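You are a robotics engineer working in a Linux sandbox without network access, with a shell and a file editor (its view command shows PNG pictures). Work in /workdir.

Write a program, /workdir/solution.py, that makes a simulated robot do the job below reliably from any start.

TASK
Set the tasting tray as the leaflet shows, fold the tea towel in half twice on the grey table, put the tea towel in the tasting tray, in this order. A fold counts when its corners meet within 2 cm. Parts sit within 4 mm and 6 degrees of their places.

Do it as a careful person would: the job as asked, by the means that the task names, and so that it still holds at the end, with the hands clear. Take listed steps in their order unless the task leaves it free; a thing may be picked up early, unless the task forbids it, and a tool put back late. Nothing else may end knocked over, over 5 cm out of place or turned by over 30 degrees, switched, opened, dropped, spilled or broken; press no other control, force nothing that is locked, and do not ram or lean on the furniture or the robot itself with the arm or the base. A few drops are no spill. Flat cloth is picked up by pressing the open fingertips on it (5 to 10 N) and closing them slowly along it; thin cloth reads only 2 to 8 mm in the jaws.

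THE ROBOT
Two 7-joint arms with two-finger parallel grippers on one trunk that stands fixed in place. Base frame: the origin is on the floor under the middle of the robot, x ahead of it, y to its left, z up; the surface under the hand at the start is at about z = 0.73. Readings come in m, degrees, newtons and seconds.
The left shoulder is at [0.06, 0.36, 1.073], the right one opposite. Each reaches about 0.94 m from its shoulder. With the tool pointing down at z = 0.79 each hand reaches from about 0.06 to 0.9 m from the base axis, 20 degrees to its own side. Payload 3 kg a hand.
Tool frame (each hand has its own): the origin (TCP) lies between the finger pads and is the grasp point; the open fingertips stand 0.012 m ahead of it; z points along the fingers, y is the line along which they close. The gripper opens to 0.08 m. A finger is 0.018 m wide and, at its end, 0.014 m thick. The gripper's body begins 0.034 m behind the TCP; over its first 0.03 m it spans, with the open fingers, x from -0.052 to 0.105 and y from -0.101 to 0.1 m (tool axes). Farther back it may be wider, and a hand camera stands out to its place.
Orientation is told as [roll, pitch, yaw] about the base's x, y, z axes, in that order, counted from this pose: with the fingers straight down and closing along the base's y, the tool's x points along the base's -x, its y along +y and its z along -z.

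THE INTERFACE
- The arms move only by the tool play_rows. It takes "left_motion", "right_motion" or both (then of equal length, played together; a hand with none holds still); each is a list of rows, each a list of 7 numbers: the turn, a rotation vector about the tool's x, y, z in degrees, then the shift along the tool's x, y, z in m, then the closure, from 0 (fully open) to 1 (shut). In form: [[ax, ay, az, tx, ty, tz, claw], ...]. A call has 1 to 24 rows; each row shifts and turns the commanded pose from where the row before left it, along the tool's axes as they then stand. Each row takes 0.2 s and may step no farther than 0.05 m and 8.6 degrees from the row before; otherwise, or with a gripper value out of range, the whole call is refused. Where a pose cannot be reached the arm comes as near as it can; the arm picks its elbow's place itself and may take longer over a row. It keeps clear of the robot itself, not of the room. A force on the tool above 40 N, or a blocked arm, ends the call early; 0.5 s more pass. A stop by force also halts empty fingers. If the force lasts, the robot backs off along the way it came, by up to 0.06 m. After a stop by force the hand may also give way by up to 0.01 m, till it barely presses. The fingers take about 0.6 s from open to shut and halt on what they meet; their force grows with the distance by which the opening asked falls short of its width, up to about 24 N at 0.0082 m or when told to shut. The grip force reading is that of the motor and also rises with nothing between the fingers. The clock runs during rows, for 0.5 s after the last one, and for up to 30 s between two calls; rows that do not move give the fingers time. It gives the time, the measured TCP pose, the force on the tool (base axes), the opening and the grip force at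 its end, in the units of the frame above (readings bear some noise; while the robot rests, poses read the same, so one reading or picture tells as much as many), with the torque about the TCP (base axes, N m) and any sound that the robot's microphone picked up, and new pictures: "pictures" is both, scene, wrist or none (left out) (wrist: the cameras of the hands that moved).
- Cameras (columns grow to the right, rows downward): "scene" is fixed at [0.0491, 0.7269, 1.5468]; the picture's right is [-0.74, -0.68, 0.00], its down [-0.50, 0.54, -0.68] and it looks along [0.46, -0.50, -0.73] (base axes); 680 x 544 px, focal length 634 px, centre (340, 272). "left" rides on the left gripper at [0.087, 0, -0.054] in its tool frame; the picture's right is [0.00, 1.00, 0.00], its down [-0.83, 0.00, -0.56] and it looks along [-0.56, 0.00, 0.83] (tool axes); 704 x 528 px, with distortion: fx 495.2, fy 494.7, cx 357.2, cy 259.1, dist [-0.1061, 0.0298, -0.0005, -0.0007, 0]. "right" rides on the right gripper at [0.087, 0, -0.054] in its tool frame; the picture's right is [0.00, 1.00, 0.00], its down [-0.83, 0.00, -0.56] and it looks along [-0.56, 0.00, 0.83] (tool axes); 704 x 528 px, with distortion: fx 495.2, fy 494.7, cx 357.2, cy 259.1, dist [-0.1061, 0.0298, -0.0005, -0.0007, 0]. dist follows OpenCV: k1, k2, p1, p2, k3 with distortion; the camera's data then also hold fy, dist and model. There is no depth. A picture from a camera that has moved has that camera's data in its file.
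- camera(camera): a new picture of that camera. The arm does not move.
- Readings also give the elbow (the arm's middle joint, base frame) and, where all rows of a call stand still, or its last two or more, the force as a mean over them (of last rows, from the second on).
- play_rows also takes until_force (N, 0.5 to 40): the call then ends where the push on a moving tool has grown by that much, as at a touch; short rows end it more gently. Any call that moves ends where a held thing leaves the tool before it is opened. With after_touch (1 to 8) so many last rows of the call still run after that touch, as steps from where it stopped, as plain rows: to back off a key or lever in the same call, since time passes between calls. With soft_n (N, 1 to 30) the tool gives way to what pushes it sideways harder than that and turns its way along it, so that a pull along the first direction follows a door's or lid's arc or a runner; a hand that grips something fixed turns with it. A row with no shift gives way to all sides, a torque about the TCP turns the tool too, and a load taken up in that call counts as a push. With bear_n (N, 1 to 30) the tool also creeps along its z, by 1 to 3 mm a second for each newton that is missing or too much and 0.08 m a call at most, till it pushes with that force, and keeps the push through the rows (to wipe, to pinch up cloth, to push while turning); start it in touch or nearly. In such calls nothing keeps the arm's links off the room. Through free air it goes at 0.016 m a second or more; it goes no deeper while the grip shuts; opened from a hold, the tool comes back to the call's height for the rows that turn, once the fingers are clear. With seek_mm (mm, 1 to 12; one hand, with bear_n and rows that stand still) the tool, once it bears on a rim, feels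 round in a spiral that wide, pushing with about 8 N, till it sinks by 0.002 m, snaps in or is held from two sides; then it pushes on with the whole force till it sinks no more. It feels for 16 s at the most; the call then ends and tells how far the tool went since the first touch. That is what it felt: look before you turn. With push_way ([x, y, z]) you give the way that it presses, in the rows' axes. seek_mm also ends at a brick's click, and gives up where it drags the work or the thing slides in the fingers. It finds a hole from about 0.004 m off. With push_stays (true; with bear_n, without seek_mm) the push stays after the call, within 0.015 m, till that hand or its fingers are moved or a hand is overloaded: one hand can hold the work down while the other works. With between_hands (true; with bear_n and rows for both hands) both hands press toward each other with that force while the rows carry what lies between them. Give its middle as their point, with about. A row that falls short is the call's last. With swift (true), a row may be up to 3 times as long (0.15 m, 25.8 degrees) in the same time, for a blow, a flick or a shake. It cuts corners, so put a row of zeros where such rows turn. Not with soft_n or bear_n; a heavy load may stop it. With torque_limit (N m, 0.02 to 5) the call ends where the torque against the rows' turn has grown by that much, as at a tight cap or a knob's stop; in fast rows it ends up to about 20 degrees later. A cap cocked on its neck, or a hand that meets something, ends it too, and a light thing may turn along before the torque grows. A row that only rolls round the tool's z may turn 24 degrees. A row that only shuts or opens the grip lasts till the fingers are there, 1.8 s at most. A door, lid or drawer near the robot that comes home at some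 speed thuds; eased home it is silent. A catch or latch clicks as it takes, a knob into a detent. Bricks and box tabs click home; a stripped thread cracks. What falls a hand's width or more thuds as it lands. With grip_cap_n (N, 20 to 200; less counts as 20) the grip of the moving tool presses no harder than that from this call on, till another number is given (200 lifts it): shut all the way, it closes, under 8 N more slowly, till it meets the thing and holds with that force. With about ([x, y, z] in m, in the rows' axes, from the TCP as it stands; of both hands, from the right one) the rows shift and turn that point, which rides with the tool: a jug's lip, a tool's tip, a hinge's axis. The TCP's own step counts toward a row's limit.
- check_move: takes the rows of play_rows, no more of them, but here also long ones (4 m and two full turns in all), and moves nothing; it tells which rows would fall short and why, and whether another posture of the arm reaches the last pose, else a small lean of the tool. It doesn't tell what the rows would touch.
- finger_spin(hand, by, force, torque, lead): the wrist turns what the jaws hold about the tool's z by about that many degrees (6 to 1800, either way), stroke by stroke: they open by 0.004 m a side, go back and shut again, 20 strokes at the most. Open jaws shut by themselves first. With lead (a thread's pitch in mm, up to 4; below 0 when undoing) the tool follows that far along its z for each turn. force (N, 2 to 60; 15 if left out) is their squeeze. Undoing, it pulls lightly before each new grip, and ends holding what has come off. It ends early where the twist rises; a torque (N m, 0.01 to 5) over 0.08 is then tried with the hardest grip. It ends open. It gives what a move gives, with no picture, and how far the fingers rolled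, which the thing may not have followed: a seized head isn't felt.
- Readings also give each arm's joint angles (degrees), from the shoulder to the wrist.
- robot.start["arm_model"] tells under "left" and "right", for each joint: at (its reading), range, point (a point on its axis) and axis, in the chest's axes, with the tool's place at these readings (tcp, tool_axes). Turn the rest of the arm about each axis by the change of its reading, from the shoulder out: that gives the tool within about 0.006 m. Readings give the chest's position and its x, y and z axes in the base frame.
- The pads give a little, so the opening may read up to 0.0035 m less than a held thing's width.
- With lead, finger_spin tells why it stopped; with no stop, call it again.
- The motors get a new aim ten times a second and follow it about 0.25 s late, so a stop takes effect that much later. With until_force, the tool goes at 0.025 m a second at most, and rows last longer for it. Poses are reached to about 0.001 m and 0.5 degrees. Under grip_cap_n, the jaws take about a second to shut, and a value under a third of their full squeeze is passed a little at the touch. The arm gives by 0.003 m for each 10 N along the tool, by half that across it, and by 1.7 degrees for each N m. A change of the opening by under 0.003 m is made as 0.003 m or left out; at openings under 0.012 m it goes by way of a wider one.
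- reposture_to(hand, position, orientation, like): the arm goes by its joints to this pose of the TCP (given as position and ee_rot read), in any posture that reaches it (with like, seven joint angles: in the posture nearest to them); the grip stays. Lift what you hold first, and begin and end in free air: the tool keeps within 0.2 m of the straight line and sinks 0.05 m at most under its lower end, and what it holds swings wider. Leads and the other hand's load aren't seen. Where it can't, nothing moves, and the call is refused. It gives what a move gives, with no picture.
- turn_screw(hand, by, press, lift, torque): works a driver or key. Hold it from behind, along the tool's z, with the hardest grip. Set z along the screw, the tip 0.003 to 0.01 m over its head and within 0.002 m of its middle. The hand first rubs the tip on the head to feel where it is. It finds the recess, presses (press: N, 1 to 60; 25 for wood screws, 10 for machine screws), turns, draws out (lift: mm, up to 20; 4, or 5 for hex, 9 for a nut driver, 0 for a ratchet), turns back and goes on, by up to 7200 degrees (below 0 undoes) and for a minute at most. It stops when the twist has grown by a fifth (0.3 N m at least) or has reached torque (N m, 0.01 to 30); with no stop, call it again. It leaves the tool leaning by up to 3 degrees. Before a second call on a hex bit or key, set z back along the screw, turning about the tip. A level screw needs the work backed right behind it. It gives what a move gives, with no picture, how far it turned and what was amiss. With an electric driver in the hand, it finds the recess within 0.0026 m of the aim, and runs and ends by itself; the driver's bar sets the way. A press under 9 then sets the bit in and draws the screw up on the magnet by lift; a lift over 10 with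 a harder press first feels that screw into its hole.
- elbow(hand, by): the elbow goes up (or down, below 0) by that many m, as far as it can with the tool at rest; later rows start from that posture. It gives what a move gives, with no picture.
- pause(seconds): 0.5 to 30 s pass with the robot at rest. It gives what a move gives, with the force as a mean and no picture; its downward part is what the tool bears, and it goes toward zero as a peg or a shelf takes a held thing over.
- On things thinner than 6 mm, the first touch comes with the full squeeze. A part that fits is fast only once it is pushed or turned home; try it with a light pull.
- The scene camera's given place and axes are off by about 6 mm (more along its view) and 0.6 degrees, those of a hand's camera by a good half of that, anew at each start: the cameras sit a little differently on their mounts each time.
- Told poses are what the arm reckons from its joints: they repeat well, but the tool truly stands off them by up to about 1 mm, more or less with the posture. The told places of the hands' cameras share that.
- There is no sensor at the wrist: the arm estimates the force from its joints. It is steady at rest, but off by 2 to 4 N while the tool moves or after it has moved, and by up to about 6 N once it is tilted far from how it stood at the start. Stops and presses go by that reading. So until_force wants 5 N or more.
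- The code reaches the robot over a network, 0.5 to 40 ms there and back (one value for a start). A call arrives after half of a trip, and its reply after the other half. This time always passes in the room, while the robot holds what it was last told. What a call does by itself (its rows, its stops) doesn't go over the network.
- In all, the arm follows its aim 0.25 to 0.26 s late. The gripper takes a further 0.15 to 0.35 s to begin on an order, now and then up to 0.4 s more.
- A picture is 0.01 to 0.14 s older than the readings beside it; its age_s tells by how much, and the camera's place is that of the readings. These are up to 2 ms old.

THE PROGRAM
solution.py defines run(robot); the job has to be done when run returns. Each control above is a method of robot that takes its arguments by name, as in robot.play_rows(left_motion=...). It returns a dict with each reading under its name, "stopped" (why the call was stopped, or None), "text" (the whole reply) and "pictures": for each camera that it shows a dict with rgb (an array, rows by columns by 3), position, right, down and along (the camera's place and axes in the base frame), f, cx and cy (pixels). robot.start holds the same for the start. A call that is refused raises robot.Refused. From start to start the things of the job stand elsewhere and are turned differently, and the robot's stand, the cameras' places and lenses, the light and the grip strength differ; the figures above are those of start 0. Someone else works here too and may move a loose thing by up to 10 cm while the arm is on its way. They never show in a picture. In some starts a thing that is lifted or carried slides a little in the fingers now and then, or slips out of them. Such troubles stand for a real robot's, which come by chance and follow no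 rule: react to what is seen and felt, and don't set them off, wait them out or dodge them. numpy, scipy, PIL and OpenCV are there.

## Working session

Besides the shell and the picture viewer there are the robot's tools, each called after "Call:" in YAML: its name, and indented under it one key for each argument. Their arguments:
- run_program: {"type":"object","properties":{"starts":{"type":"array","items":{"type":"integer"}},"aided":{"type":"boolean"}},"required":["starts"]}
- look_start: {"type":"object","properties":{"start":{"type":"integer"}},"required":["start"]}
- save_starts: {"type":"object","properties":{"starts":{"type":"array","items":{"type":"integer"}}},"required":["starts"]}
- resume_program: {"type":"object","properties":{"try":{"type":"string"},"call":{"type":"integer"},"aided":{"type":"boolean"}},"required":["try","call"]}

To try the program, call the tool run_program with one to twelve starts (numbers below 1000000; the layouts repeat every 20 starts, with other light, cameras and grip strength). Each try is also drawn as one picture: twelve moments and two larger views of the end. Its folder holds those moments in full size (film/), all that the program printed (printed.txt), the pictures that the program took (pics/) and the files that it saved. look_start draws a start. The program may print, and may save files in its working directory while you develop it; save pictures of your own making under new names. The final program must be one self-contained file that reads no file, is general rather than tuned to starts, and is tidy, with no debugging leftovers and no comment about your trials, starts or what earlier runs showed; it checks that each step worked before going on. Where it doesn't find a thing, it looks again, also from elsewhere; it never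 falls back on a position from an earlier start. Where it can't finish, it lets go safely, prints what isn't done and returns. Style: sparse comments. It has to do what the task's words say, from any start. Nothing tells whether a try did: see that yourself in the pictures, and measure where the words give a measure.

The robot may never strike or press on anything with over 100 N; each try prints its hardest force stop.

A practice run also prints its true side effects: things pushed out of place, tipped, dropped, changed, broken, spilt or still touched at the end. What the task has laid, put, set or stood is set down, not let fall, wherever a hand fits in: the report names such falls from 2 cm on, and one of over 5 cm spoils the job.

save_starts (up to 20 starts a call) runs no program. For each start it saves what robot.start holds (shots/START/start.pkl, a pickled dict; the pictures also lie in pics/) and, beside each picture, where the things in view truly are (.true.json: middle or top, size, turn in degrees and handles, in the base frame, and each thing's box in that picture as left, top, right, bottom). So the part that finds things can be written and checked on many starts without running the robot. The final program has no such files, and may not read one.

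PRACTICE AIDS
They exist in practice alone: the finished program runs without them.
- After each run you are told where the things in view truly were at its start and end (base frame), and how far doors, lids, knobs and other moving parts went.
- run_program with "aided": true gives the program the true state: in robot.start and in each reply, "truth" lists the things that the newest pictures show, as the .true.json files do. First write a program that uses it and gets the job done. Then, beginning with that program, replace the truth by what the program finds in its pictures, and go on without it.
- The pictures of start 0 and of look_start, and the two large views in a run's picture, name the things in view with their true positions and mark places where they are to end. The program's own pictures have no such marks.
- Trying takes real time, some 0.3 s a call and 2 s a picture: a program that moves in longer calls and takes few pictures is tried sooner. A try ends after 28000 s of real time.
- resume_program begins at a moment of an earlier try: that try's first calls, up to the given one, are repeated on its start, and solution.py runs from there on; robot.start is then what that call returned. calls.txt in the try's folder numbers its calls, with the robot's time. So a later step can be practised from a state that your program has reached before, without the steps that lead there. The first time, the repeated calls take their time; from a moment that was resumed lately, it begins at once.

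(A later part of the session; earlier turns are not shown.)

```bash
cd /workdir; cat src/60_towel.py
```

```text
# ---------------------------------------------------------------- folding the towel

# Axes to lean the hand about: any, the one that keeps both fingertips equally high, and the pinched ridge.
ANY, LEVEL, RIDGE = tuple(range(0, 360, 30)), (90, 270), (0, 180)
FACING = {"left": -90.0, "right": 90.0}
STRIP_OVERHANG, PACKET_OVERHANG = 0.021, 0.018
# The second fold's way as (share of the run, height, roll).
FLIP = (((0.035, 0.04, -70), (0.15, 0.105, -48), (0.325, 0.148, -22), (0.5, 0.157, 0)),
        ((0.675, 0.14, 22), (0.87, 0.072, 42), (1, 0.04, 35)))


@dataclass
class Grip:
    xy: np.ndarray
    yaw: float
    opening: float = 0.05
    still: tuple = (0.0, 0.0)
    pitch: float = 0.0


def sides(corners):
    """Lengths of the left, far, right and near side."""
    return np.linalg.norm(np.roll(corners, -1, 0) - corners, axis=1)


def diagonals(corners):
    return np.linalg.norm(corners[:2] - corners[2:], axis=1)


def bisector(corners, k):
    return unit(unit(corners[k - 1] - corners[k]) + unit(corners[k - 3] - corners[k]))


def crease(corners):
    """(middle, heading, length) of the line that best folds the far corners onto the near ones."""
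    spans = corners[1:3] - corners[::3]
    offset = (corners[0] + corners[1] - corners[2] - corners[3]) / 2
    turns = heading(offset) + np.arange(-10, 10, 0.1)
    turn = min(turns, key=lambda t: (offset @ way(t + 90)) ** 2 + np.mean((spans @ way(t)) ** 2))
    return corners.mean(0), turn, np.linalg.norm(offset)


def leant(lean, yaw):
    """The tool's axes with the wrist so many degrees farther from the robot than the fingers."""
    return Rotation.from_euler("y", lean, degrees=True).as_matrix() @ tool(yaw)


def abreast(y, gap, places):
    """Points for both hands, side by side, at each (x, height)."""
    return {hand: [at(np.array([x, y]) + gap / 2 * OUTWARD[hand], z) for x, z in places] for hand in HANDS}


class TowelFolder:
    def __init__(self, bench):
        self.bench, self.arms = bench, bench.arms
        self.folds = 0
        self.tips_tried = 0
        self.misses = 0
        self.spreads = 0
        self.turns = 0
        self.all_turns = 0
        self.turned = False
        self.pulls = 0
        self.refolds = 0
        self.length = LONG
        self.lined_up = False
        self.place = bench.tray.spot(0.13, 0.5)

    # The free part of the table: from its near edge to the leaflet, and leftwards from the tray.
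    @property
    def near(self):
        edge = self.bench.near_edge
        return edge[0] + edge[1] * (self.right + 0.3) if edge else self.bench.tray.row[0] - 0.093

    @property
    def far(self):
        feet = [self.bench.leaflet_x(self.right + y) for y in (0.05, 0.45)] if self.bench.leaflet else []
        return min(feet + [self.near + 0.42])

    @property
    def right(self):
        return max(self.bench.tray.spot(ahead, 0.105)[1] for ahead in (-0.04, 0.32))

    @property
    def lane(self):
        return float(np.clip(0.52, self.near + 0.17, self.far - 0.17))

    @property
    def flat_place(self):
        return np.array([self.near + np.clip(0.63 - self.near, 0.16, 0.17), self.centre_line(0.35)])

    def centre_line(self, room):
        """Where both arms work easily on something that needs this much room from the tray."""
        return max(self.right + room, np.interp(self.near, (0.25, 0.47), (-0.02, 0.08)))

    def posture(self, hand, point, yaw, bearings=ANY, pitch=0.0):
        """(cost, axes) with the least lean that the arm needs here, about one of these axes."""
        body = hand_points(0.05)
        body = body[body[:, 2] < -0.03]
        best = (np.inf, None)
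        for lean in range(0, 41 if bearings == LEVEL else 76, 5):
            if lean / 40 > best[0]:
                break
            for bearing in bearings if lean else (0,):
                axes = Rotation.from_rotvec(np.radians(lean) * np.r_[way(yaw + bearing), 0]).as_matrix() @ tool(yaw, pitch)
                effort = strain(hand, point, axes)
                cost = lean / (15 if bearings == LEVEL else 40) + effort ** 2 + 10 * max(0.0, effort - 0.7)
                if cost < best[0]:
                    points = body @ axes.T + point
                    over = points[points[:, 0] > self.near - 0.01, 2].min(initial=2) - TABLE
                    cost += 10 * ramp(min(self.bench.room(points), over), 0.01, -0.01)
                    best = min(best, (cost, axes), key=lambda b: b[0])
        return best

    def yaw(self, hand):
        return heading(self.arms.axes(hand)[:, 1]) - 90

    def holding(self, hand):
        return self.arms.opening[hand] == 0 and 0.0008 < self.arms.width(hand) < 0.025

    def lead(self, paths, yaws, step=0.03, bearings=ANY, pitch=0.0):
        """Carry the towel along straight legs."""
        poses = {hand: [] for hand in paths}
        last = {hand: self.arms.point(hand) for hand in paths}
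        for goals in zip(*paths.values()):
            count = int(max(np.linalg.norm(goal - last[hand]) for hand, goal in zip(paths, goals)) / 0.15) + 1
            for hand, goal in zip(paths, goals):
                points = np.linspace(last[hand], goal, count + 1)[1:]
                poses[hand] += [(p, self.posture(hand, p, yaws[hand], bearings, pitch)[1]) for p in points]
                last[hand] = goal
        self.carry(poses, step)

    def carry(self, poses, step):
        stopped = self.arms.follow(poses, step)
        if stopped or not all(map(self.holding, poses)):
            raise Trouble(f"the towel was not carried through ({stopped})")
        if any(np.linalg.norm(self.arms.point(hand) - path[-1][0]) > 0.02 for hand, path in poses.items()):
            raise Trouble("a hand fell short with the towel")

    def press(self, hands, depth):
        """Feel down for the cloth and press on it; a stop ends the press of both hands, so both touch first."""
        arms = self.arms
        for hand in hands:
            if not arms.move(hand, at(arms.point(hand), 0.004), step=0.004, until_force=8):
                raise Trouble("the fingers did not reach the towel")
        arms.shift(hands, -depth * UP)
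        note("   press", [(round((arms.point(h)[2] - TABLE) * 1e3, 1), round(arms.force(h)[2])) for h in hands])

    def work_fingers(self, openings, still):
        """Open or shut slowly while pressing; a stop by force halts the fingers, so go on after it."""
        if still is None:
            self.arms.grip_each(dict.fromkeys(openings, 0.018))
        for _ in range(3 if still else 0):
            stroke = max(abs(self.arms.width(hand) - opening) for hand, opening in openings.items())
            if stroke < 0.012 or not self.arms.grip_each(openings, int(stroke / 0.0037), still):
                break
            note("  halted", [self.arms.width(h) for h in openings])
        self.arms.grip_each(openings)

    def bite(self, depth, still):
        """Press, shut the fingers and lift a little; still tells for each hand which finger keeps its place."""
        arms, hands = self.arms, list(still)
        self.press(hands, max(depth, min(0.0025 + 0.0012 * self.misses, 0.005)))
        self.work_fingers(dict.fromkeys(hands, 0.0), still if np.any(list(still.values())) else None)
        if all(map(self.holding, hands)):
            arms.shift(hands, 0.02 * UP, 0.005)
        note("  pinched", [arms.width(h) for h in hands])
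        if not all(map(self.holding, hands)):
            self.misses += 1
            self.let_go(hands)
            raise Trouble("the towel is not in the fingers")
        self.misses = 0

    def hover(self, grips, pile=0.025):
        """Bring the fingers just over the cloth; pile is how high it may lie there."""
        for hand, grip in grips.items():
            self.arms.opening[hand] = grip.opening
            axes = self.posture(hand, at(grip.xy, 0.013), grip.yaw, LEVEL, grip.pitch)[1]
            self.bench.travel(hand, at(grip.xy, pile + 0.05), axes, step=0.048)
            self.arms.move(hand, at(grip.xy, pile + 0.015), axes, 0.02)

    def pinch(self, grips, pile=0.025, depth=0.0025):
        self.hover(grips, pile)
        self.bite(depth, {hand: grip.still for hand, grip in grips.items()})

    def tip_grip(self, hand, tip):
        """Across a narrow tip, else along one of its edges."""
        self.tips_tried += 1
        xy = tip.point + 0.02 * tip.inward
        turns = (0, 180) if tip.angle < 65 and self.tips_tried % 3 else (45, 135, -45, -135)
        yaw = min((wrap(heading(tip.inward) + turn) for turn in turns),
                  key=lambda y: self.posture(hand, at(xy, 0.013), y, LEVEL)[0] + abs(y - FACING[hand] / 2) / 200)
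        note("  tip", hand, (tip.point * 1e3).round(), round(tip.angle), round(yaw))
        return {hand: Grip(xy, yaw)}

    def lift_off(self, hands):
        self.arms.follow({h: [(p, self.posture(h, p, self.yaw(h))[1])] for h in hands for p in [self.arms.point(h) + 0.07 * UP]}, 0.02)

    def let_go(self, hands):
        self.arms.grip(hands, 0.045)
        self.lift_off(hands)
        for hand in filter(self.snagged, hands):
            self.unhook(hand)

    def snagged(self, hand):
        """Whether green cloth hides one of the dark fingertips from the hand's camera."""
        view, half = self.arms.look(hand), self.arms.width(hand) / 2
        pad = block((0.009, 0.009), (half + 0.002, half + 0.011), (-0.003, 0.009), 0.002)
        colours = [sample(view.rgb, view.project(carried(view.hand, pad * [1, side, 1]))) for side in (-1, 1)]
        return max((hues(rgb)[0] < -0.3).mean() for rgb in colours) > 0.5

    def unhook(self, hand):
        """Hold the towel's tail with the other hand and draw the finger out of the cloth."""
        arms, other = self.arms, other_hand(hand)
        end = at((self.lane, self.right + 0.33) + 0.19 * OUTWARD[hand], 0.1)
        arms.move(hand, end, self.posture(hand, end, FACING[hand])[1])
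        tail = self.cloth_at(other, end[:2] - 0.25 * OUTWARD[hand], 0.46).farthest(end)
        self.pinch(self.tip_grip(other, tail), 0.035)
        arms.shift([hand], 0.4 * unit(end - arms.point(other) + 0.3 * UP), until_force=15)
        self.let_go([other])

    def cloth_at(self, hand, xy, distance, yaw=0.0):
        view = self.bench.look_at(hand, at(xy + 0.11 * distance * way(yaw)), distance, yaw)
        return Cloth(view, Grid.around(xy, 0.42, 0.001), self.bench.tray)

    def look(self):
        """The whole towel, with both hands clear of it."""
        bench = self.bench
        elsewhere = [bench.tray.spot(*spot) for spot in ((0.13, 0.5), (0.18, 0.05), (0.2, 0.75), (0.0, 0.3), (0.35, 0.3))]
        for xy in [self.place] + elsewhere:
            for distance in ((0.52, 0.46, 0.34)[self.folds], 0.56, 0.62):
                hand, other = HANDS if xy[1] > self.right + 0.03 else HANDS[::-1]
                if dist(self.arms.point(other), PARK[other]) > 0.02:
                    bench.park(other)
                cloth = self.cloth_at(hand, xy, distance)
                if cloth.area < 0.004 or (cloth.middle > [self.far + 0.1, self.right + 0.85]).any():
                    break
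                self.place = xy = cloth.middle
                if cloth.whole or distance > 0.6:
                    return cloth
        raise Trouble("the towel was not found")

    def fetch(self, cloth):
        """Bring the towel over from the tray's side."""
        self.bench.park("left")
        self.pinch({"right": Grip(cloth.deepest(), 90.0, 0.04)}, 0.06)
        above = at((self.lane, self.right + 0.3), 0.45)
        self.lead({"right": [at(self.arms.point("right"), 0.45), above, at(above, 0.07)]}, FACING)
        self.let_go(["right"])
        self.place = above[:2]

    def trail(self, height):
        """Let the towel hang from the left hand and draw it over the table's edge; the tip of its tail is then a corner."""
        start = np.array([self.near, max(self.right + 0.14, -0.12)])
        held = self.arms.point("left")
        self.lead({"left": [at(held, 0.25), at((held[:2] + start) / 2, 0.48), at(start - [0.05, 0], 0.48), at(start - [0.05, 0], height - 0.06)]}, FACING, 0.04)
        self.arms.wait(0.5)
        rec(self, "hang")
        path = ((0.1, 0.02, height - 0.03), (0.32, 0.08, height), (0.31, 0.25, 0.75 * height), (0.29, 0.44, 0.06))
        self.lead({"left": [at(start + [x, y], z) for x, y, z in path]}, FACING, 0.03)
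        self.place = start + [0.2, 0.26]
        return self.arms.point("left")

    def open_out(self, cloth):
        """Get hold of two opposite corners and lay the towel down as two triangles."""
        arms, deepest, self.lined_up = self.arms, cloth.deepest(), False
        if self.bench.tray.gap(deepest[None])[0] < 0.01 or self.posture("left", at(deepest, 0.013), -90, LEVEL)[0] > 4:
            return self.fetch(cloth)
        tip = cloth.farthest(cloth.middle + [0.05, 0])
        first = deepest if self.folds else tip.point + 0.06 * tip.inward
        self.pinch({"left": Grip(first, min(heading(tip.inward), wrap(heading(tip.inward) + 180), key=lambda y: abs(y + 45)))}, 0.04)
        self.refolds += self.folds > 0
        self.folds = self.spreads = self.turns = 0
        end = self.trail(0.27)
        for least in (0.39, 0.37, 0.3):
            self.let_go(["left"])
            tail = self.look().farthest(end)
            rec(self, "tail", tail=tail.point, length=dist(tail.point, end), angle=tail.angle)
            self.pinch(self.tip_grip("left", tail), 0.035)
            end = self.trail(0.36)
            tail = self.cloth_at("right", self.place - [0.04, 0.18], 0.46, 20).farthest(end)
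            rec(self, "tail", tail=tail.point, length=dist(tail.point, end), angle=tail.angle)
            if dist(tail.point, end) > least:
                break
            self.bench.park("right")
        else:
            raise Trouble("the towel does not hang out")
        self.pinch(self.tip_grip("right", tail), 0.035)
        gap = dist(*map(arms.point, HANDS))
        y, end = self.centre_line(0.37), np.clip(0.36, self.near + 0.05, self.far - 0.29)
        self.lead({hand: [arms.point(hand) + 0.08 * UP] for hand in HANDS}, {hand: self.yaw(hand) for hand in HANDS})
        self.lead(abreast(y - 0.03, gap, [(self.lane, 0.35)]), FACING)
        gap = self.tauten(0.485)
        rec(self, "diagonal", gap=gap)
        gap -= 0.008 + 0.3 * max(0.0, gap - LONG)
        self.lead(abreast(y, gap, [(self.far - 0.03, 0.32)] + self.downhill(end, 0.025)), FACING)
        self.let_go(HANDS)
        self.place = np.array([end + 0.12, y])

    def downhill(self, end, height):
        """From before the leaflet towards the robot, gently at first so that the tail trails."""
        return [(end + (self.far - 0.03 - end) * run, height + (0.27 - height) * drop)
                for run, drop in ((1, 1), (0.68, 0.8), (0.38, 0.54), (0.14, 0.24), (0, 0))]

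    def over_edge(self, y, gap, hang, yaws, end, height, pitch=0.0):
        """Let the cloth down in front of the table and draw it over the edge, so that its tail cannot tuck under."""
< truncated lines 308-426 >
...ints.items()), 0.7, 3)

        lean = min(range(-20, 60), key=cost)
        return {hand: leant(lean, yaws[hand]) for hand in points}

    def draw(self, y, gap, places, step=0.02):
        """Carry the fold through each (x from the table's edge, height, lean)."""
        poses = {hand: [] for hand in HANDS}
        for x, height, lean in places:
            points = {hand: path[0] for hand, path in abreast(y, gap, [(self.near + x, height)]).items()}
            for hand, axes in self.leaning(points, FACING, lean).items():
                poses[hand].append((points[hand], axes))
        self.carry(poses, step)

    def fold_lengthwise(self, corners):
        """Pinch a ridge between the near and the far half, let both hang, and lay them down one on the other."""
        arms, half, lean = self.arms, SHORT / 2, 55
        middle, turn, length = crease(corners)
        self.pinch({hand: Grip(middle - (length / 2 - 0.007) * way(yaw), yaw, 0.045)
                    for hand, yaw in (("left", turn - 180), ("right", turn))}, 0.02, 0.004)
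        rec(self, "held")
        self.folds, self.length = 1, LONG
        gap, y = dist(*map(arms.point, HANDS)) + 0.001, self.centre_line(0.42)
        self.draw(middle[1], gap, [(middle[0] - self.near, half + 0.045, 0)])
        rec(self, "hung")
        self.draw(y, gap, [(-0.04, half + 0.045, 0), (-0.04, half - 0.035, lean)], 0.03)
        self.draw(y, gap, [(0.03, half * 0.58, lean), (half * 0.62, 0.08, lean), (half - 0.015, 0.08, lean)])
        self.draw(y, gap, [(half + 0.025, 0.06, 0.8 * lean), (half + 0.045, 0.04, 0.58 * lean)], 0.01)
        rec(self, "laid")
        self.place = np.array([self.near + 0.045 + half / 2, y])
        arms.grip(HANDS, 0.03)
        arms.shift(HANDS, np.array([0.025, 0, 0]), 0.005)
        arms.shift(HANDS, 0.05 * UP, 0.02)

    def beyond_end(self, xy):
        return xy[1] - np.polyval(self.bench.left_end[::-1], xy[0])

    def overhang(self, corners):
        """How far the strip stands out over the table's end; it droops there, so go by its other end."""
        left, right = corners[:2].mean(0), corners[2:].mean(0)
        if self.beyond_end(left) < -0.01:
            self.length = dist(left, right)
        return self.beyond_end(right + self.length * unit(left - right))

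    def push_out(self, corners):
        """Slide the strip by its leading end until it stands out a little over the table's end."""
        along = unit(corners[0] + corners[1] - corners[2] - corners[3])
        xy, shift = corners[:2].mean(0) - 0.06 * along, STRIP_OVERHANG - self.overhang(corners)
        if shift < 0:
            xy, shift = corners[2:].mean(0) + 0.06 * along, shift - 0.05
        self.slide("left", xy, heading(along) - 180, [(xy + shift * along, heading(along) - 180)])
        self.place = corners.mean(0) + shift * along

    def fold_across(self, corners):
        """Take the strip's overhanging end flat between the fingers and turn it over onto the other end."""
        arms = self.arms
        along = unit(corners[0] + corners[1] - corners[2] - corners[3])
        edge = corners[0] - 0.06 * normal(along)
        start = edge + (0.0145 - self.beyond_end(edge)) * along
        length = self.length - 2 * (self.overhang(corners) - 0.0145) - 0.01

        def pose(run, height, roll):
            return at(start - run * along, height), spin(heading(along) - 90) @ tool(0, 0, roll)

        arms.untangle("left")
        arms.opening["left"] = 0.07
        for poses, step in (([pose(-0.06, 0.2, -40), pose(-0.07, 0.005, -80)], 0.04), ([pose(0.0035, 0.005, -80)], 0.02)):
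            if arms.follow({"left": poses}, step) or np.linalg.norm(arms.point("left") - poses[-1][0]) > 0.006:
                raise Trouble("the hand did not reach the table's end")
        arms.opening["left"] = 0.02
        arms.move("left", *pose(0, 0.005, -80))
        arms.grip(["left"], 0.0)
        rec(self, "clamped")
        for leg in FLIP:
            self.carry({"left": [pose(share * length, height, roll) for share, height, roll in leg]}, 0.018)
        self.folds, self.place = 2, (corners[:2].mean(0) + 3 * corners[2:].mean(0)) / 4
        arms.grip(["left"], 0.036)
        arms.follow({"left": [pose(length + 0.03, 0.045, 35), pose(length + 0.05, 0.1, 35)]}, 0.008)

    def turn_packet(self, corners):
        """Slide the packet round until its open short end stands out a little over the table's near edge."""
        self.bench.park("left")
        self.bench.find_tray()
        middle, facing = corners.mean(0), heading(corners[1] + corners[2] - corners[0] - corners[3]) + 90
        self.length = sides(corners)[1::2].mean()
        self.place = np.array([self.near - PACKET_OVERHANG + self.length / 2, self.right + 0.27])
        self.lined_up, self.pulls, self.misses = True, 0, 0
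        turning = np.array([self.near + 0.145, (middle[1] + self.place[1]) / 2])
        self.slide("right", middle, facing, [(turning, 45), ((turning[0] - 0.02, self.place[1]), 0), (self.place, 0)])

    def misfit(self, corners):
        """The shift and the turn by which the packet is off its place at the table's edge, where its end may droop."""
        x, y = corners[::3].mean(0)
        x = min(x, corners[1:3, 0].mean() - self.length + 0.009)
        return np.array([x - self.near + PACKET_OVERHANG, y - self.right - 0.27]), heading(corners[0] - corners[3]) - 90

    def line_up(self, corners):
        self.bench.park("left")
        middle, (shift, turn) = corners.mean(0), self.misfit(corners)
        self.place, self.pulls = middle - shift - [0, self.length / 2 * np.radians(turn)], self.pulls + 1
        self.slide("right", middle, turn, [(self.place, 0)])

    def scoop(self, y):
        """Rest one finger on the packet and bring the other up under its overhanging end; returns how deep it is held."""
        arms = self.arms
        # Where the table stands close to the robot, the hand has no room to lean far.
        lean, depth = (np.interp(self.near, (0.27, 0.315, 0.36), v) for v in ((16, 27, 40), (0.048, 0.03, 0.018)))
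        resting, back = np.array([depth, 0.006]), -way(lean)

        def pose(lower, upper=resting):
            """From the fingertips' places, as (x from the table's edge, height)."""
            axes, (x, height) = leant(-heading(upper - lower), 90), (upper + lower) / 2
            return at((self.near + x, y), height) - 0.012 * axes[:, 2], axes, dist(upper, lower)

        first, *path = [pose(resting + back * min(0.079, (x - depth) / back[0])) for x in (-0.036, -0.014)]
        last = np.array([0.3 * depth - 0.003, 0.0035])
        path += [pose(np.array(tip)) for tip in ((-0.009, -0.006), (-0.004, 0.0015), last)]
        point, axes, arms.opening["right"] = first
        self.bench.travel("right", point + 0.06 * UP, axes, step=0.048)
        arms.move("right", point + 0.012 * UP, axes, 0.02)
        if arms.move("right", point, axes, 0.004):
            raise Trouble("the hand did not get under the packet")
        for goal in [p for p in path if p[2] > 0.02] + [pose(last, last + 0.018 * way(15))]:
            stopped = arms.follow({"right": [goal]}, 0.002)
            note("   scoop", round(goal[2] * 1e3), round(arms.width("right") * 1e3), arms.force("right"), ((arms.point("right") - goal[0]) * 1e3).round(1), stopped)
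            if FILM: arms.look("right")
        arms.grip(["right"], 0.0)
        arms.wait(0.5)
        return depth

    def left_behind(self, xy):
        """Whether cloth still lies at this spot of the table's edge."""
        view = self.arms.look("left")
        points = at(xy) + block((-0.01, 0.008), (-0.025, 0.025), (0, 0), 0.002)
        share = (hues(sample(view.rgb, view.project(points)))[0] < -0.3).mean()
        rec(self, "behind", xy=xy, share=share)
        note("  behind", round(share, 2), self.arms.width("right"), spy(self, False))
        return share > 0.25

    def put_in_tray(self, corners):
        """Lift the packet by all its layers, turn it round so that the same face stays up, and trail it into the tray."""
        arms, tray = self.arms, self.bench.tray
        share = min(0.42 + 0.08 * self.misses, 0.6)
        y, watched = corners[0, 1] + share * (corners[3, 1] - corners[0, 1]), (self.near, corners[0, 1] - 0.035)
        arms.opening["left"] = 0.08
        distance = np.interp(self.near, (0.22, 0.37), (0.62, 0.38))
        self.bench.travel("left", *self.bench.viewpoint("left", at(watched), distance, -90, -15), slack=0.07)
        self.misses += 1
        depth = self.scoop(y)
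        point, axes = arms.pose("right")
        self.carry({"right": [(point + [0.035, 0, 0.075], axes)]}, 0.012)
        if self.left_behind(watched) and CHECK:
            self.carry({"right": [(point + [0.004, 0, 0.01], axes)]}, 0.008)
            arms.grip(["right"], 0.035)
            arms.shift(["right"], np.array([-0.025, 0, 0.005]), 0.008)
            return self.lift_off(["right"])
        self.misses, self.lined_up = 0, False
        self.carry({"right": [(at((self.near + 0.065, y), 0.16), axes), (at((self.near + 0.11, y), 0.26), tool(90))]}, 0.018)
        left = (share - 0.5) * SHORT / 2
        self.lead({"right": [at(tray.spot(0.11, 0.2), 0.27)]}, {"right": 0.0}, 0.02, LEVEL)
        self.lead({"right": [at(tray.spot(0.1, 0.05), 0.27), at(tray.spot(0.07, left), 0.26)]}, {"right": tray.yaw - 90}, 0.02, LEVEL)
        arms.wait(0.5)
        rec(self, "over")
        self.place = tray.spot(0.185, 0)
        ends = at(tray.spot(0.07, left), 0.21), at(tray.spot(0.255 - 0.35 * depth, left), 0.04)
        self.carry({"right": [(p, self.leaning({"right": p}, {"right": tray.yaw - 90}, 0)["right"]) for p in ends]}, 0.012)
        rec(self, "down")
        arms.grip(["right"], 0.03)
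        arms.shift(["right"], np.r_[0.025 * way(tray.yaw), 0.004], 0.006)
        arms.shift(["right"], 0.07 * UP, 0.02)

    def is_rectangle(self, cloth, corners, width, length, slack, ragged):
        turn = heading(corners[0] + corners[1] - corners[2] - corners[3]) - 90
        return (cloth.whole and abs(turn) < 20 and cloth.raggedness(corners) < ragged
                and np.abs(sides(corners) - [width, length] * 2).max() < slack)

    def layers_meet(self, corners):
        """Layers that do not meet make the outline too wide or too long."""
        most = (SHORT / 2 + 0.008, LONG + 0.015) if self.folds == 1 else (SHORT / 2 + 0.02, LONG / 2 + 0.016)
        return self.refolds > 1 or (sides(corners) < most * 2).all()

    def flatten(self, cloth, corners):
        """Every corner is pressed flat by a spread, so spread, turn over and spread again before folding."""
        lack = [SHORT, LONG] * 2 - sides(corners)
        neat = self.turns and self.is_rectangle(cloth, corners, SHORT, LONG, 0.025, 0.025)
        smooth = max(cloth.raggedness(corners), lack.max() - 0.003) < 0.009 + 0.001 * max(0, self.all_turns - 3)
        if cloth.area > 0.09:
            self.folds = 0
        if neat and self.turned and self.misses < 3:
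            self.spread(cloth, corners[1:3], normal(unit(corners[1] - corners[2])))
        elif neat and lack.max() > 0.007 and self.pulls < 3:
            self.stretch(corners, lack.argmax())
        elif neat and smooth:
            if (np.ptp(diagonals(corners)) > 0.007 or dist(corners.mean(0), self.flat_place) > 0.025) and self.pulls < 6:
                self.square_up(corners)
            else:
                self.fold_lengthwise(corners)
        elif (self.spreads and self.turns < 4 and self.misses < 5 and cloth.whole and cloth.area > 0.09
              and abs(lack[3]) < 0.07 and abs(heading(corners[0] - corners[3]) - 90) < 25):
            self.turn_over(corners)
        elif not self.folds and self.spreads < 3 and self.misses < 3 and cloth.area > 0.055 and (edge := cloth.long_edge()):
            self.spread(cloth, *edge)
        else:
            self.open_out(cloth)

    def step(self):
        """Look, and do what the towel's shape calls for; returns whether it lies folded in the tray."""
        cloth = self.look()
        corners = cloth.corners()
        note("LOOK", self.folds, "s%dt%d" % (self.spreads, self.turns), "area %.4f" % cloth.area, cloth.whole, (sides(corners) * 1e3).round(), (diagonals(corners) * 1e3).round(), "rag %.0f" % (cloth.raggedness(corners) * 1e3), spy(self, False))
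        rec(self, "look", False, corners=corners, folds=self.folds, area=cloth.area, rag=cloth.raggedness(corners))
        if self.folds == 2 and self.bench.tray.gap(cloth.outline).max() < 0.01 and cloth.area > 0.024:
            return True
        if self.lined_up and self.misses < 4 and self.is_rectangle(cloth, corners, LONG / 2, SHORT / 2, 0.05, 0.04):
            shift, turn = self.misfit(corners)
            if (abs(shift[0]) > 0.0035 or abs(shift[1]) > 0.04 or abs(turn) > 3.5) and self.pulls < 5:
                self.line_up(corners)
            else:
                self.put_in_tray(corners)
        elif (self.folds == 2 and self.is_rectangle(cloth, corners, SHORT / 2, LONG / 2, 0.05, 0.04)
              and self.layers_meet(corners) and self.bench.tray.gap(corners).min() > 0.03):
            self.turn_packet(corners)
        elif self.folds == 1 and self.is_rectangle(cloth, corners, SHORT / 2, LONG, 0.04, 0.04) and self.layers_meet(corners):
            if not self.bench.left_end:
                self.bench.find_table_end(self.near + 0.2)
            if abs(self.overhang(corners) - STRIP_OVERHANG) > 0.005:
                self.push_out(corners)
            else:
                self.fold_across(corners)
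        else:
            self.flatten(cloth, corners)
        return False

    def recover(self):
        """Lower what is held onto the table and get the hands clear."""
        arms = self.arms
        held = [hand for hand in HANDS if self.holding(hand)]
        for hand in HANDS:
            if hand not in held:
                if arms.point(hand)[2] < TABLE + 0.1:
                    self.let_go([hand])
                arms.move(hand, arms.point(hand) + np.r_[0.12 * OUTWARD[hand], 0.05])
        if held:
            middle = np.mean([arms.point(hand) for hand in held], axis=0)
            self.place = np.array([self.lane, np.clip(middle[1], self.right + 0.27, self.right + 0.45)])
            if middle[2] > TABLE + 0.1 or middle[0] < self.near + 0.1:
                places = {hand: arms.point(hand)[:2] + self.place - middle[:2] for hand in held}
                for height in (max(middle[2] - TABLE, 0.3), 0.06):
                    arms.follow({h: [(p, self.posture(h, p, self.yaw(h))[1])] for h in held for p in [at(places[h], height)]}, 0.03)
            self.let_go(held)
        for hand in HANDS:
            arms.untangle(hand)

    def run(self):
        for _ in range(60):
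            try:
                if self.step():
                    return
            except Trouble as trouble:
                note("TROUBLE", trouble)
                self.recover()
        raise Trouble("the towel could not be folded")
```

```bash
cd /workdir; sed -n 305,430p src/60_towel.py
```

```text
    def over_edge(self, y, gap, hang, yaws, end, height, pitch=0.0):
        """Let the cloth down in front of the table and draw it over the edge, so that its tail cannot tuck under."""
        self.lead(abreast(y, gap, [(self.near - 0.035, hang + 0.05)]), yaws, 0.03, RIDGE, pitch)
        self.arms.wait(0.5)
        reach = hang - 0.06
        places = [(-0.03, reach), (0.5 * reach, max(0.6 * reach, height + 0.03)), (reach, height + 0.018), (end, height)]
        self.lead(abreast(y, gap, [(self.near + x, z) for x, z in places]), yaws, 0.02, RIDGE, pitch)

    def edge_grip(self, cloth, tip, along, side):
        """At this end of a long edge, which runs along from it with the towel on that side."""
        ring = cloth.outline[np.abs(np.linalg.norm(cloth.outline - tip, axis=1) - 0.058) < 0.002]
        border = unit(ring[(ring @ side).argmax()] - tip) if len(ring) else side
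        tip = tip + 0.004 * self.misses * along
        if border @ along < 0.45:
            return Grip(tip + 0.013 * along + 0.028 * side, heading(along), 0.036)
        return Grip(tip + 0.025 * unit(along + border), heading(along), 0.045)

    def tauten(self, longest, force=6):
        """Draw the hands apart until the towel between them is straight; returns their gap."""
        arms = self.arms
        line = arms.point("left") - arms.point("right")
        arms.shift(["left"], unit(line) * (longest - np.linalg.norm(line)), 0.005, until_force=force)
        note("  span", round(np.linalg.norm(line), 3), round(dist(*map(arms.point, HANDS)), 3), [arms.width(h) for h in HANDS])
        return dist(*map(arms.point, HANDS))

    def hang_out(self, side, end, height):
        """Lift the held long edge towards that side, let the towel hang and draw it onto the table; returns (y, gap)."""
        arms = self.arms
        gap, y = dist(*map(arms.point, HANDS)), self.flat_place[1]
        self.pulls, self.place = 0, self.flat_place
        self.lead({hand: [arms.point(hand) + np.r_[0.05 * side, 0.12]] for hand in HANDS}, {hand: self.yaw(hand) for hand in HANDS})
        self.lead(abreast(y, gap, [(self.lane, 0.34)]), FACING)
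        gap = self.tauten(LONG - 0.02) - 0.008
        rec(self, "hung")
        self.over_edge(y, gap, SHORT, FACING, end, height)
        return y, gap

    def spread(self, cloth, ends, side):
        """Hang the towel from its far long edge and lay it flat, the same face up."""
        right, left = sorted(ends, key=lambda p: p[1])
        along = unit(left - right)
        grips = {"left": self.edge_grip(cloth, left, -along, side), "right": self.edge_grip(cloth, right, along, side)}
        self.pinch(grips)
        self.spreads, self.turned = self.spreads + 1, False
        rec(self, "edge", grips={h: [g.xy, g.yaw, g.opening] for h, g in grips.items()})
        end = self.flat_place[0] - self.near + 0.105
        y, gap = self.hang_out(side, end, 0.045)
        # A step back on the way down turns the pinched border outward; opening under pressure then undoes the pinch.
        self.lead(abreast(y, gap, [(self.near + end - x, z) for x, z in ((0, 0.034), (0.008, 0.019), (0, 0.019))]), FACING, 0.008, LEVEL)
        rec(self, "laid")
        self.press(HANDS, 0.002)
        self.work_fingers(dict.fromkeys(HANDS, 0.036), dict.fromkeys(HANDS, (-1.0, 0.0)))
        self.lift_off(HANDS)

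    def turn_over(self, corners):
        """Hang the towel from its near corners, so that the far side falls open, and lay it flat, the other face up."""
        arms, grips = self.arms, {}
        for hand, k, other in (("left", 0, 3), ("right", 3, 0)):
            along = unit(corners[other] - corners[k])
            inward = normal(along) * np.sign(normal(along)[0])
            inside = max(0.015, self.near + 0.015 - corners[k][0]) + 0.003 * self.misses
            grips[hand] = Grip(corners[k] + (0.013 + 0.004 * self.misses) * along + inside * inward, heading(along))
        self.pinch(grips)
        self.turns, self.all_turns, self.turned = self.turns + 1, self.all_turns + 1, True
        y, gap = self.hang_out(inward, 0.265, 0.035)
        self.lead(abreast(y, gap, [(self.near + 0.275, 0.022)]), FACING, 0.008, LEVEL)
        # The nearer finger sweeps the held border outward.
        arms.grip_each(dict.fromkeys(HANDS, 0.025), 4, dict.fromkeys(HANDS, (1.0, 0.0)))
        arms.follow({h: [(arms.point(h) + [x, 0, -0.005], arms.axes(h)) for x in (0, 0.06)] for h in HANDS}, 0.008)
        self.lift_off(HANDS)

    def draw_apart(self, corners, moves):
        """Press on two corners and move each by so much; that takes out pleats, waves and shear."""
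        arms = self.arms
        self.pulls += 1
        ends = dict(zip(HANDS, sorted(moves, key=(1, 0, 3, 2).index)))
        spots = {hand: corners[k] + 0.036 * bisector(corners, k) for hand, k in ends.items()}
        grips = {hand: Grip(spots[hand], FACING[hand], 0.01) for hand in sorted(HANDS, key=lambda h: spots[h][0])}
        if dist(*spots.values()) < SHORT:
            nearer = next(iter(grips))
            grips[nearer] = Grip(spots[nearer], FACING[nearer] / 2, 0.01, pitch=-15)
        self.hover(grips)
        self.press(HANDS, 0.003)
        arms.follow({h: [(arms.point(h) + np.r_[moves[k], 0], arms.axes(h))] for h, k in ends.items()}, 0.0025, bear_n=12)
        rec(self, "pulled", moves=list(moves.values()))
        note("  pulled", {k: (m * 1e3).round() for k, m in moves.items()}, [arms.force(h) for h in HANDS])
        self.lift_off(HANDS)
        self.bench.step_aside("right")

    def stretch(self, corners, k):
        """Draw the side that follows this corner to its full length."""
        start, end, beyond, before = np.roll(corners, -k, 0)
        along, pull = unit(beyond - before), (SHORT, LONG)[k % 2] - dist(start, end) + 0.01
        back = np.clip((pull + (start + end - before - beyond) @ along) / 2, 0, pull)
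        self.draw_apart(corners, {k: -back * along, (k + 1) % 4: (pull - back) * along})

    def square_up(self, corners):
        """Draw out the shorter diagonal, and bring the towel to its place with it."""
        lengths, middle = diagonals(corners), corners.mean(0)
        k = lengths.argmin()
        pull = unit(corners[k] - middle) * (np.ptp(lengths) / 4 + 0.004)
        shift = np.clip(self.flat_place - middle, -0.03, 0.03)
        self.draw_apart(corners, {k: shift + pull, k + 2: shift - pull})

    def slide(self, hand, xy, yaw, goals):
        """Press the open fingers on the cloth and slide it through these (xy, yaw)."""
        arms = self.arms
        arms.opening[hand] = 0.08
        self.bench.travel(hand, at(xy, 0.07), tool(yaw), step=0.048)
        arms.move(hand, at(xy, 0.035), tool(yaw), 0.02)
        self.press([hand], 0.001)
        height = arms.point(hand)[2] - TABLE
        arms.follow({hand: [(at(p, height), tool(turned)) for p, turned in goals]}, 0.012)
        note("   slid", arms.force(hand))
        arms.shift([hand], 0.07 * UP, 0.02)

    @staticmethod
    def leaning(points, yaws, wish):
        """Axes for each hand at its point, all leaning forward alike, as nearly by this much as the arms allow."""
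        def cost(lean):
            return abs(lean - wish) / 100 + 20 * ramp(max(strain(h, p, leant(lean, yaws[h])) for h, p in points.items()), 0.7, 3)

        lean = min(range(-20, 60), key=cost)
        return {hand: leant(lean, yaws[hand]) for hand in points}
```

```bash
cd /workdir; cat src/00_head.py src/10_view.py src/70_main.py
```

```text
"""Set the tasting tray, fold the tea towel in half twice and put it in the tray."""
from contextlib import suppress
from dataclasses import dataclass
from itertools import permutations, product

import cv2
import numpy as np
from scipy import ndimage
from scipy.optimize import least_squares
from scipy.spatial.transform import Rotation

TABLE = 0.73
HANDS = ("left", "right")
SHOULDER = {"left": np.array([0.06, 0.36, 1.073]), "right": np.array([0.06, -0.36, 1.073])}
PARK = {"left": np.array([0.42, 0.45, 1.1]), "right": np.array([0.42, -0.42, 1.1])}
OUTWARD = {"left": np.array([0.0, 1.0]), "right": np.array([0.0, -1.0])}
LENS = np.array([0.087, 0.0, -0.054])
LENS_AXIS = np.array([-0.56, 0.0, 0.83])
UP = np.array([0.0, 0.0, 1.0])


class Trouble(Exception):
    """A step did not work; it may be tried again."""


def unit(v):
    v = np.asarray(v, float)
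    return v / max(np.linalg.norm(v), 1e-9)


def dist(a, b):
    return float(np.linalg.norm(np.asarray(a)[:2] - np.asarray(b)[:2]))


def at(xy, height=0.0):
    """The point at this height over the table."""
    return np.array([xy[0], xy[1], TABLE + height])


def heading(v):
    return float(np.degrees(np.arctan2(v[1], v[0])))


def tilt(v):
    return float(np.degrees(np.arctan2(np.hypot(v[0], v[1]), v[2])))


def other_hand(hand):
    return "right" if hand == "left" else "left"


def way(degrees):
    return np.array([np.cos(np.radians(degrees)), np.sin(np.radians(degrees))])


def wrap(degrees):
    return (degrees + 180) % 360 - 180


def spin(degrees):
    return Rotation.from_euler("z", degrees, degrees=True).as_matrix()


def tool(yaw=0.0, pitch=0.0, roll=0.0):
    return Rotation.from_euler("xyz", [roll, pitch, yaw], degrees=True).as_matrix() @ np.diag([-1.0, 1.0, -1.0])


def frame(point, axes):
    return np.r_[np.c_[axes, point], [[0, 0, 0, 1]]]


def carried(matrix, points):
    return points @ matrix[:3, :3].T + matrix[:3, 3]


def ramp(value, low, high):
    return np.clip((value - low) / (high - low), 0, 1)


def block(x, y, z, step=0.008):
    """Points that fill a box."""
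    axes = [np.linspace(a, b, int(np.ceil(abs(b - a) / step)) + 1) for a, b in (x, y, z)]
    return np.stack(np.meshgrid(*axes), -1).reshape(-1, 3)


# ---------------------------------------------------------------- pictures

def sample(image, uv):
    shape = uv.shape[:-1]
    flat = uv.reshape(-1, 2).astype(np.float32)
    grid = np.pad(flat, ((0, -len(flat) % 1024), (0, 0))).reshape(-1, 1024, 2)
    out = cv2.remap(image, grid, None, cv2.INTER_LINEAR, borderMode=cv2.BORDER_REPLICATE)
    return out.reshape(-1, *image.shape[2:])[:len(flat)].reshape(shape + image.shape[2:])


def camera_frame(picture):
    axes = np.array([picture["right"], picture["down"], picture["along"]], float).T
    return frame(np.array(picture["position"], float), Rotation.from_matrix(axes).as_matrix())


class View:
    """A hand camera's picture. `lens` is the camera's told frame on the tool; `mount` corrects it (shift, turn)."""

    def __init__(self, picture, lens, width, mount):
        told = camera_frame(picture)
        self.hand = told @ np.linalg.inv(lens)
        self.told_place, self.told_axes, self.mount = told[:3, 3], told[:3, :3], mount
        self.rgb = picture["rgb"].astype(np.float32)
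        self.focal = np.array([picture["f"], picture.get("fy", picture["f"])])
        self.centre = np.array([picture["cx"], picture["cy"]])
        self.warp = np.array(picture.get("dist", np.zeros(5)), float)
        self.log = np.log(cv2.GaussianBlur(self.rgb, (0, 0), 0.8) + 8)
        self.free = np.zeros(self.rgb.shape[:2], np.float32)
        self.free[2:-2, 2:-2] = 1
        for side in (-1, 1):
            pad = block((-0.012, 0.012), (width / 2 - 0.003, width / 2 + 0.018), (-0.008, 0.015), 1)
            root = block((-0.014, 0.014), (width / 2 + 0.004, width / 2 + 0.03), (-0.02, -0.012), 1)
            corners = self.project(carried(self.hand, np.r_[pad, root] * [1, side, 1]), True)
            cv2.fillConvexPoly(self.free, cv2.convexHull(corners.astype(np.int32)), 0)

    def pose(self, mount=None):
        mount = self.mount if mount is None else mount
        return (self.told_place + self.told_axes @ mount[:3],
                self.told_axes @ Rotation.from_rotvec(mount[3:]).as_matrix())

    @property
    def place(self):
        return self.pose()[0]

    def project(self, points, far_off=False):
        place, axes = self.pose()
        q = (points - place) @ axes
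        depth = np.maximum(q[..., 2], 1e-4)
        x, y = q[..., 0] / depth, q[..., 1] / depth
        r2 = x * x + y * y
        k1, k2, p1, p2, k3 = self.warp
        gain = 1 + r2 * (k1 + r2 * (k2 + r2 * k3))
        uv = np.stack([x * gain + 2 * p1 * x * y + p2 * (r2 + 2 * x * x),
                       y * gain + p1 * (r2 + 2 * y * y) + 2 * p2 * x * y], -1) * self.focal + self.centre
        return np.clip(uv, -2e3, 3e3) if far_off else np.where(r2[..., None] < 2, uv, -50.0)

    def sees(self, points):
        return sample(self.free, self.project(points)) > 0.99

    def rays(self, uv):
        matrix = np.array([[self.focal[0], 0, self.centre[0]], [0, self.focal[1], self.centre[1]], [0, 0, 1]])
        flat = cv2.undistortPoints(np.asarray(uv, float).reshape(-1, 1, 2), matrix, self.warp).reshape(-1, 2)
        return np.c_[flat, np.ones(len(flat))] @ self.pose()[1].T

    def chart(self, grid, height=0.0):
        """The picture laid on a level plane, and where it is valid."""
        points = grid.points(height)
        uv = self.project(points)
        fineness = grid.cell * self.focal[0] / np.linalg.norm(points.mean((0, 1)) - self.place)
        return sample(cv2.GaussianBlur(self.rgb, (0, 0), max(0.5, 0.4 * fineness)), uv), sample(self.free, uv) > 0.99


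class Grid:
    """A level raster; rows run along x and columns along y."""

    def __init__(self, low, high, cell):
        self.low, self.cell = np.array(low[:2], float), cell
        self.shape = tuple(int(n) + 1 for n in (np.array(high[:2]) - self.low) / cell)

    @classmethod
    def around(cls, middle, reach, cell):
        return cls(np.array(middle[:2]) - reach, np.array(middle[:2]) + reach, cell)

    def points(self, height=0.0):
        xy = self.xy(np.moveaxis(np.indices(self.shape), 0, -1))
        return np.dstack([xy, np.full(self.shape, TABLE + height)])

    def xy(self, index):
        return self.low + np.asarray(index) * self.cell

    def index(self, xy):
        return (np.asarray(xy)[..., :2] - self.low) / self.cell

    def read(self, image, xy):
        return sample(image.astype(np.float32), self.index(xy)[..., ::-1])


def blur(image, sigma):
    return cv2.GaussianBlur(image.astype(np.float32), (0, 0), sigma)


def disc(radius):
    return cv2.getStructuringElement(cv2.MORPH_ELLIPSE, (2 * radius + 1,) * 2)


def slopes(image):
    return cv2.Sobel(image, -1, 0, 1, scale=0.125), cv2.Sobel(image, -1, 1, 0, scale=0.125)


def edge_field(log, valid, spread):
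    """Edge direction as a doubled angle, of length near 1 on a clear edge."""
    a, b = slopes(log)
    aa, bb, ab = (blur(v.sum(2), spread) for v in (a * a, b * b, a * b))
    floor = 2.5 * np.median((aa + bb)[valid]) + 3e-4 if valid.any() else 1.0
    gain = cv2.erode(valid.astype(np.float32), np.ones((5, 5))) / (aa + bb + floor)
    return ((aa - bb) * gain).astype(np.float32), (2 * ab * gain).astype(np.float32)


def hues(rgb):
    """Red against green and blue against green, as log ratios."""
    log = np.log(rgb + 4)
    return log[..., 0] - log[..., 1], log[..., 2] - log[..., 1]


def ring_score(field, radii, cell):
    """For each cell, the share of these circles round it that runs along edges."""
    size = int(max(radii) / cell) + 3
    i, j = np.mgrid[-size:size + 1, -size:size + 1]
    r, angle = np.hypot(i, j), 2 * np.arctan2(j, i)
    band = sum(np.exp(-0.5 * ((r - radius / cell) / 0.6) ** 2) for radius in radii)
    band /= band.sum()
    return sum(cv2.filter2D(f, -1, (band * k).astype(np.float32), borderType=cv2.BORDER_CONSTANT)
               for f, k in zip(field, (np.cos(angle), np.sin(angle))))


def ring_mean(image, inner, outer, cell):
    size = int(outer / cell) + 1
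    r = np.hypot(*np.mgrid[-size:size + 1, -size:size + 1]) * cell
    band = ((r >= inner) & (r <= outer)).astype(np.float32)
    return cv2.filter2D(image.astype(np.float32), -1, band / band.sum())


def peaks(score, apart, count):
    score, found = score.copy(), []
    for _ in range(count):
        i, j = np.unravel_index(score.argmax(), score.shape)
        found.append((float(score[i, j]), (i, j)))
        cv2.circle(score, (int(j), int(i)), int(apart), -1, -1)
    return found




# ---------------------------------------------------------------- the job

def persist(step, recover, tries=3):
    for _ in range(tries - 1):
        try:
            return step()
        except Trouble as trouble:
            note("TROUBLE", trouble)
            recover()
    return step()


def get_bearings(bench, setter):
    bench.park("left")
    bench.calibrate_right()
    setter.survey(CUP)
    bench.calibrate_left()


def withdraw(bench, worker):
    """Set down what is held and get both hands clear."""
    for step in (worker.recover, lambda: bench.park("left"), lambda: bench.park("right")):
        with suppress(Trouble):
            step()


def run(robot):
    bench = Bench(robot)
    worker = setter = TraySetter(bench)
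    undone = ["the tray is not set", "the towel is not folded and in the tray"]
    try:
        persist(lambda: get_bearings(bench, setter), setter.recover)
        persist(setter.run, setter.recover)
        undone.pop(0)
        note("TRAYDONE")
        worker = TowelFolder(bench)
        persist(worker.run, worker.recover, 2)
        worker, undone = setter, ["the tray is no longer set"]
        bench.park("left")
        persist(setter.run, setter.recover)
        bench.park("right")
    except Exception as trouble:
        note("GAVE UP", repr(trouble))
        withdraw(bench, worker)
        print(f"Not done: {'; '.join(undone)} ({trouble}).")
```

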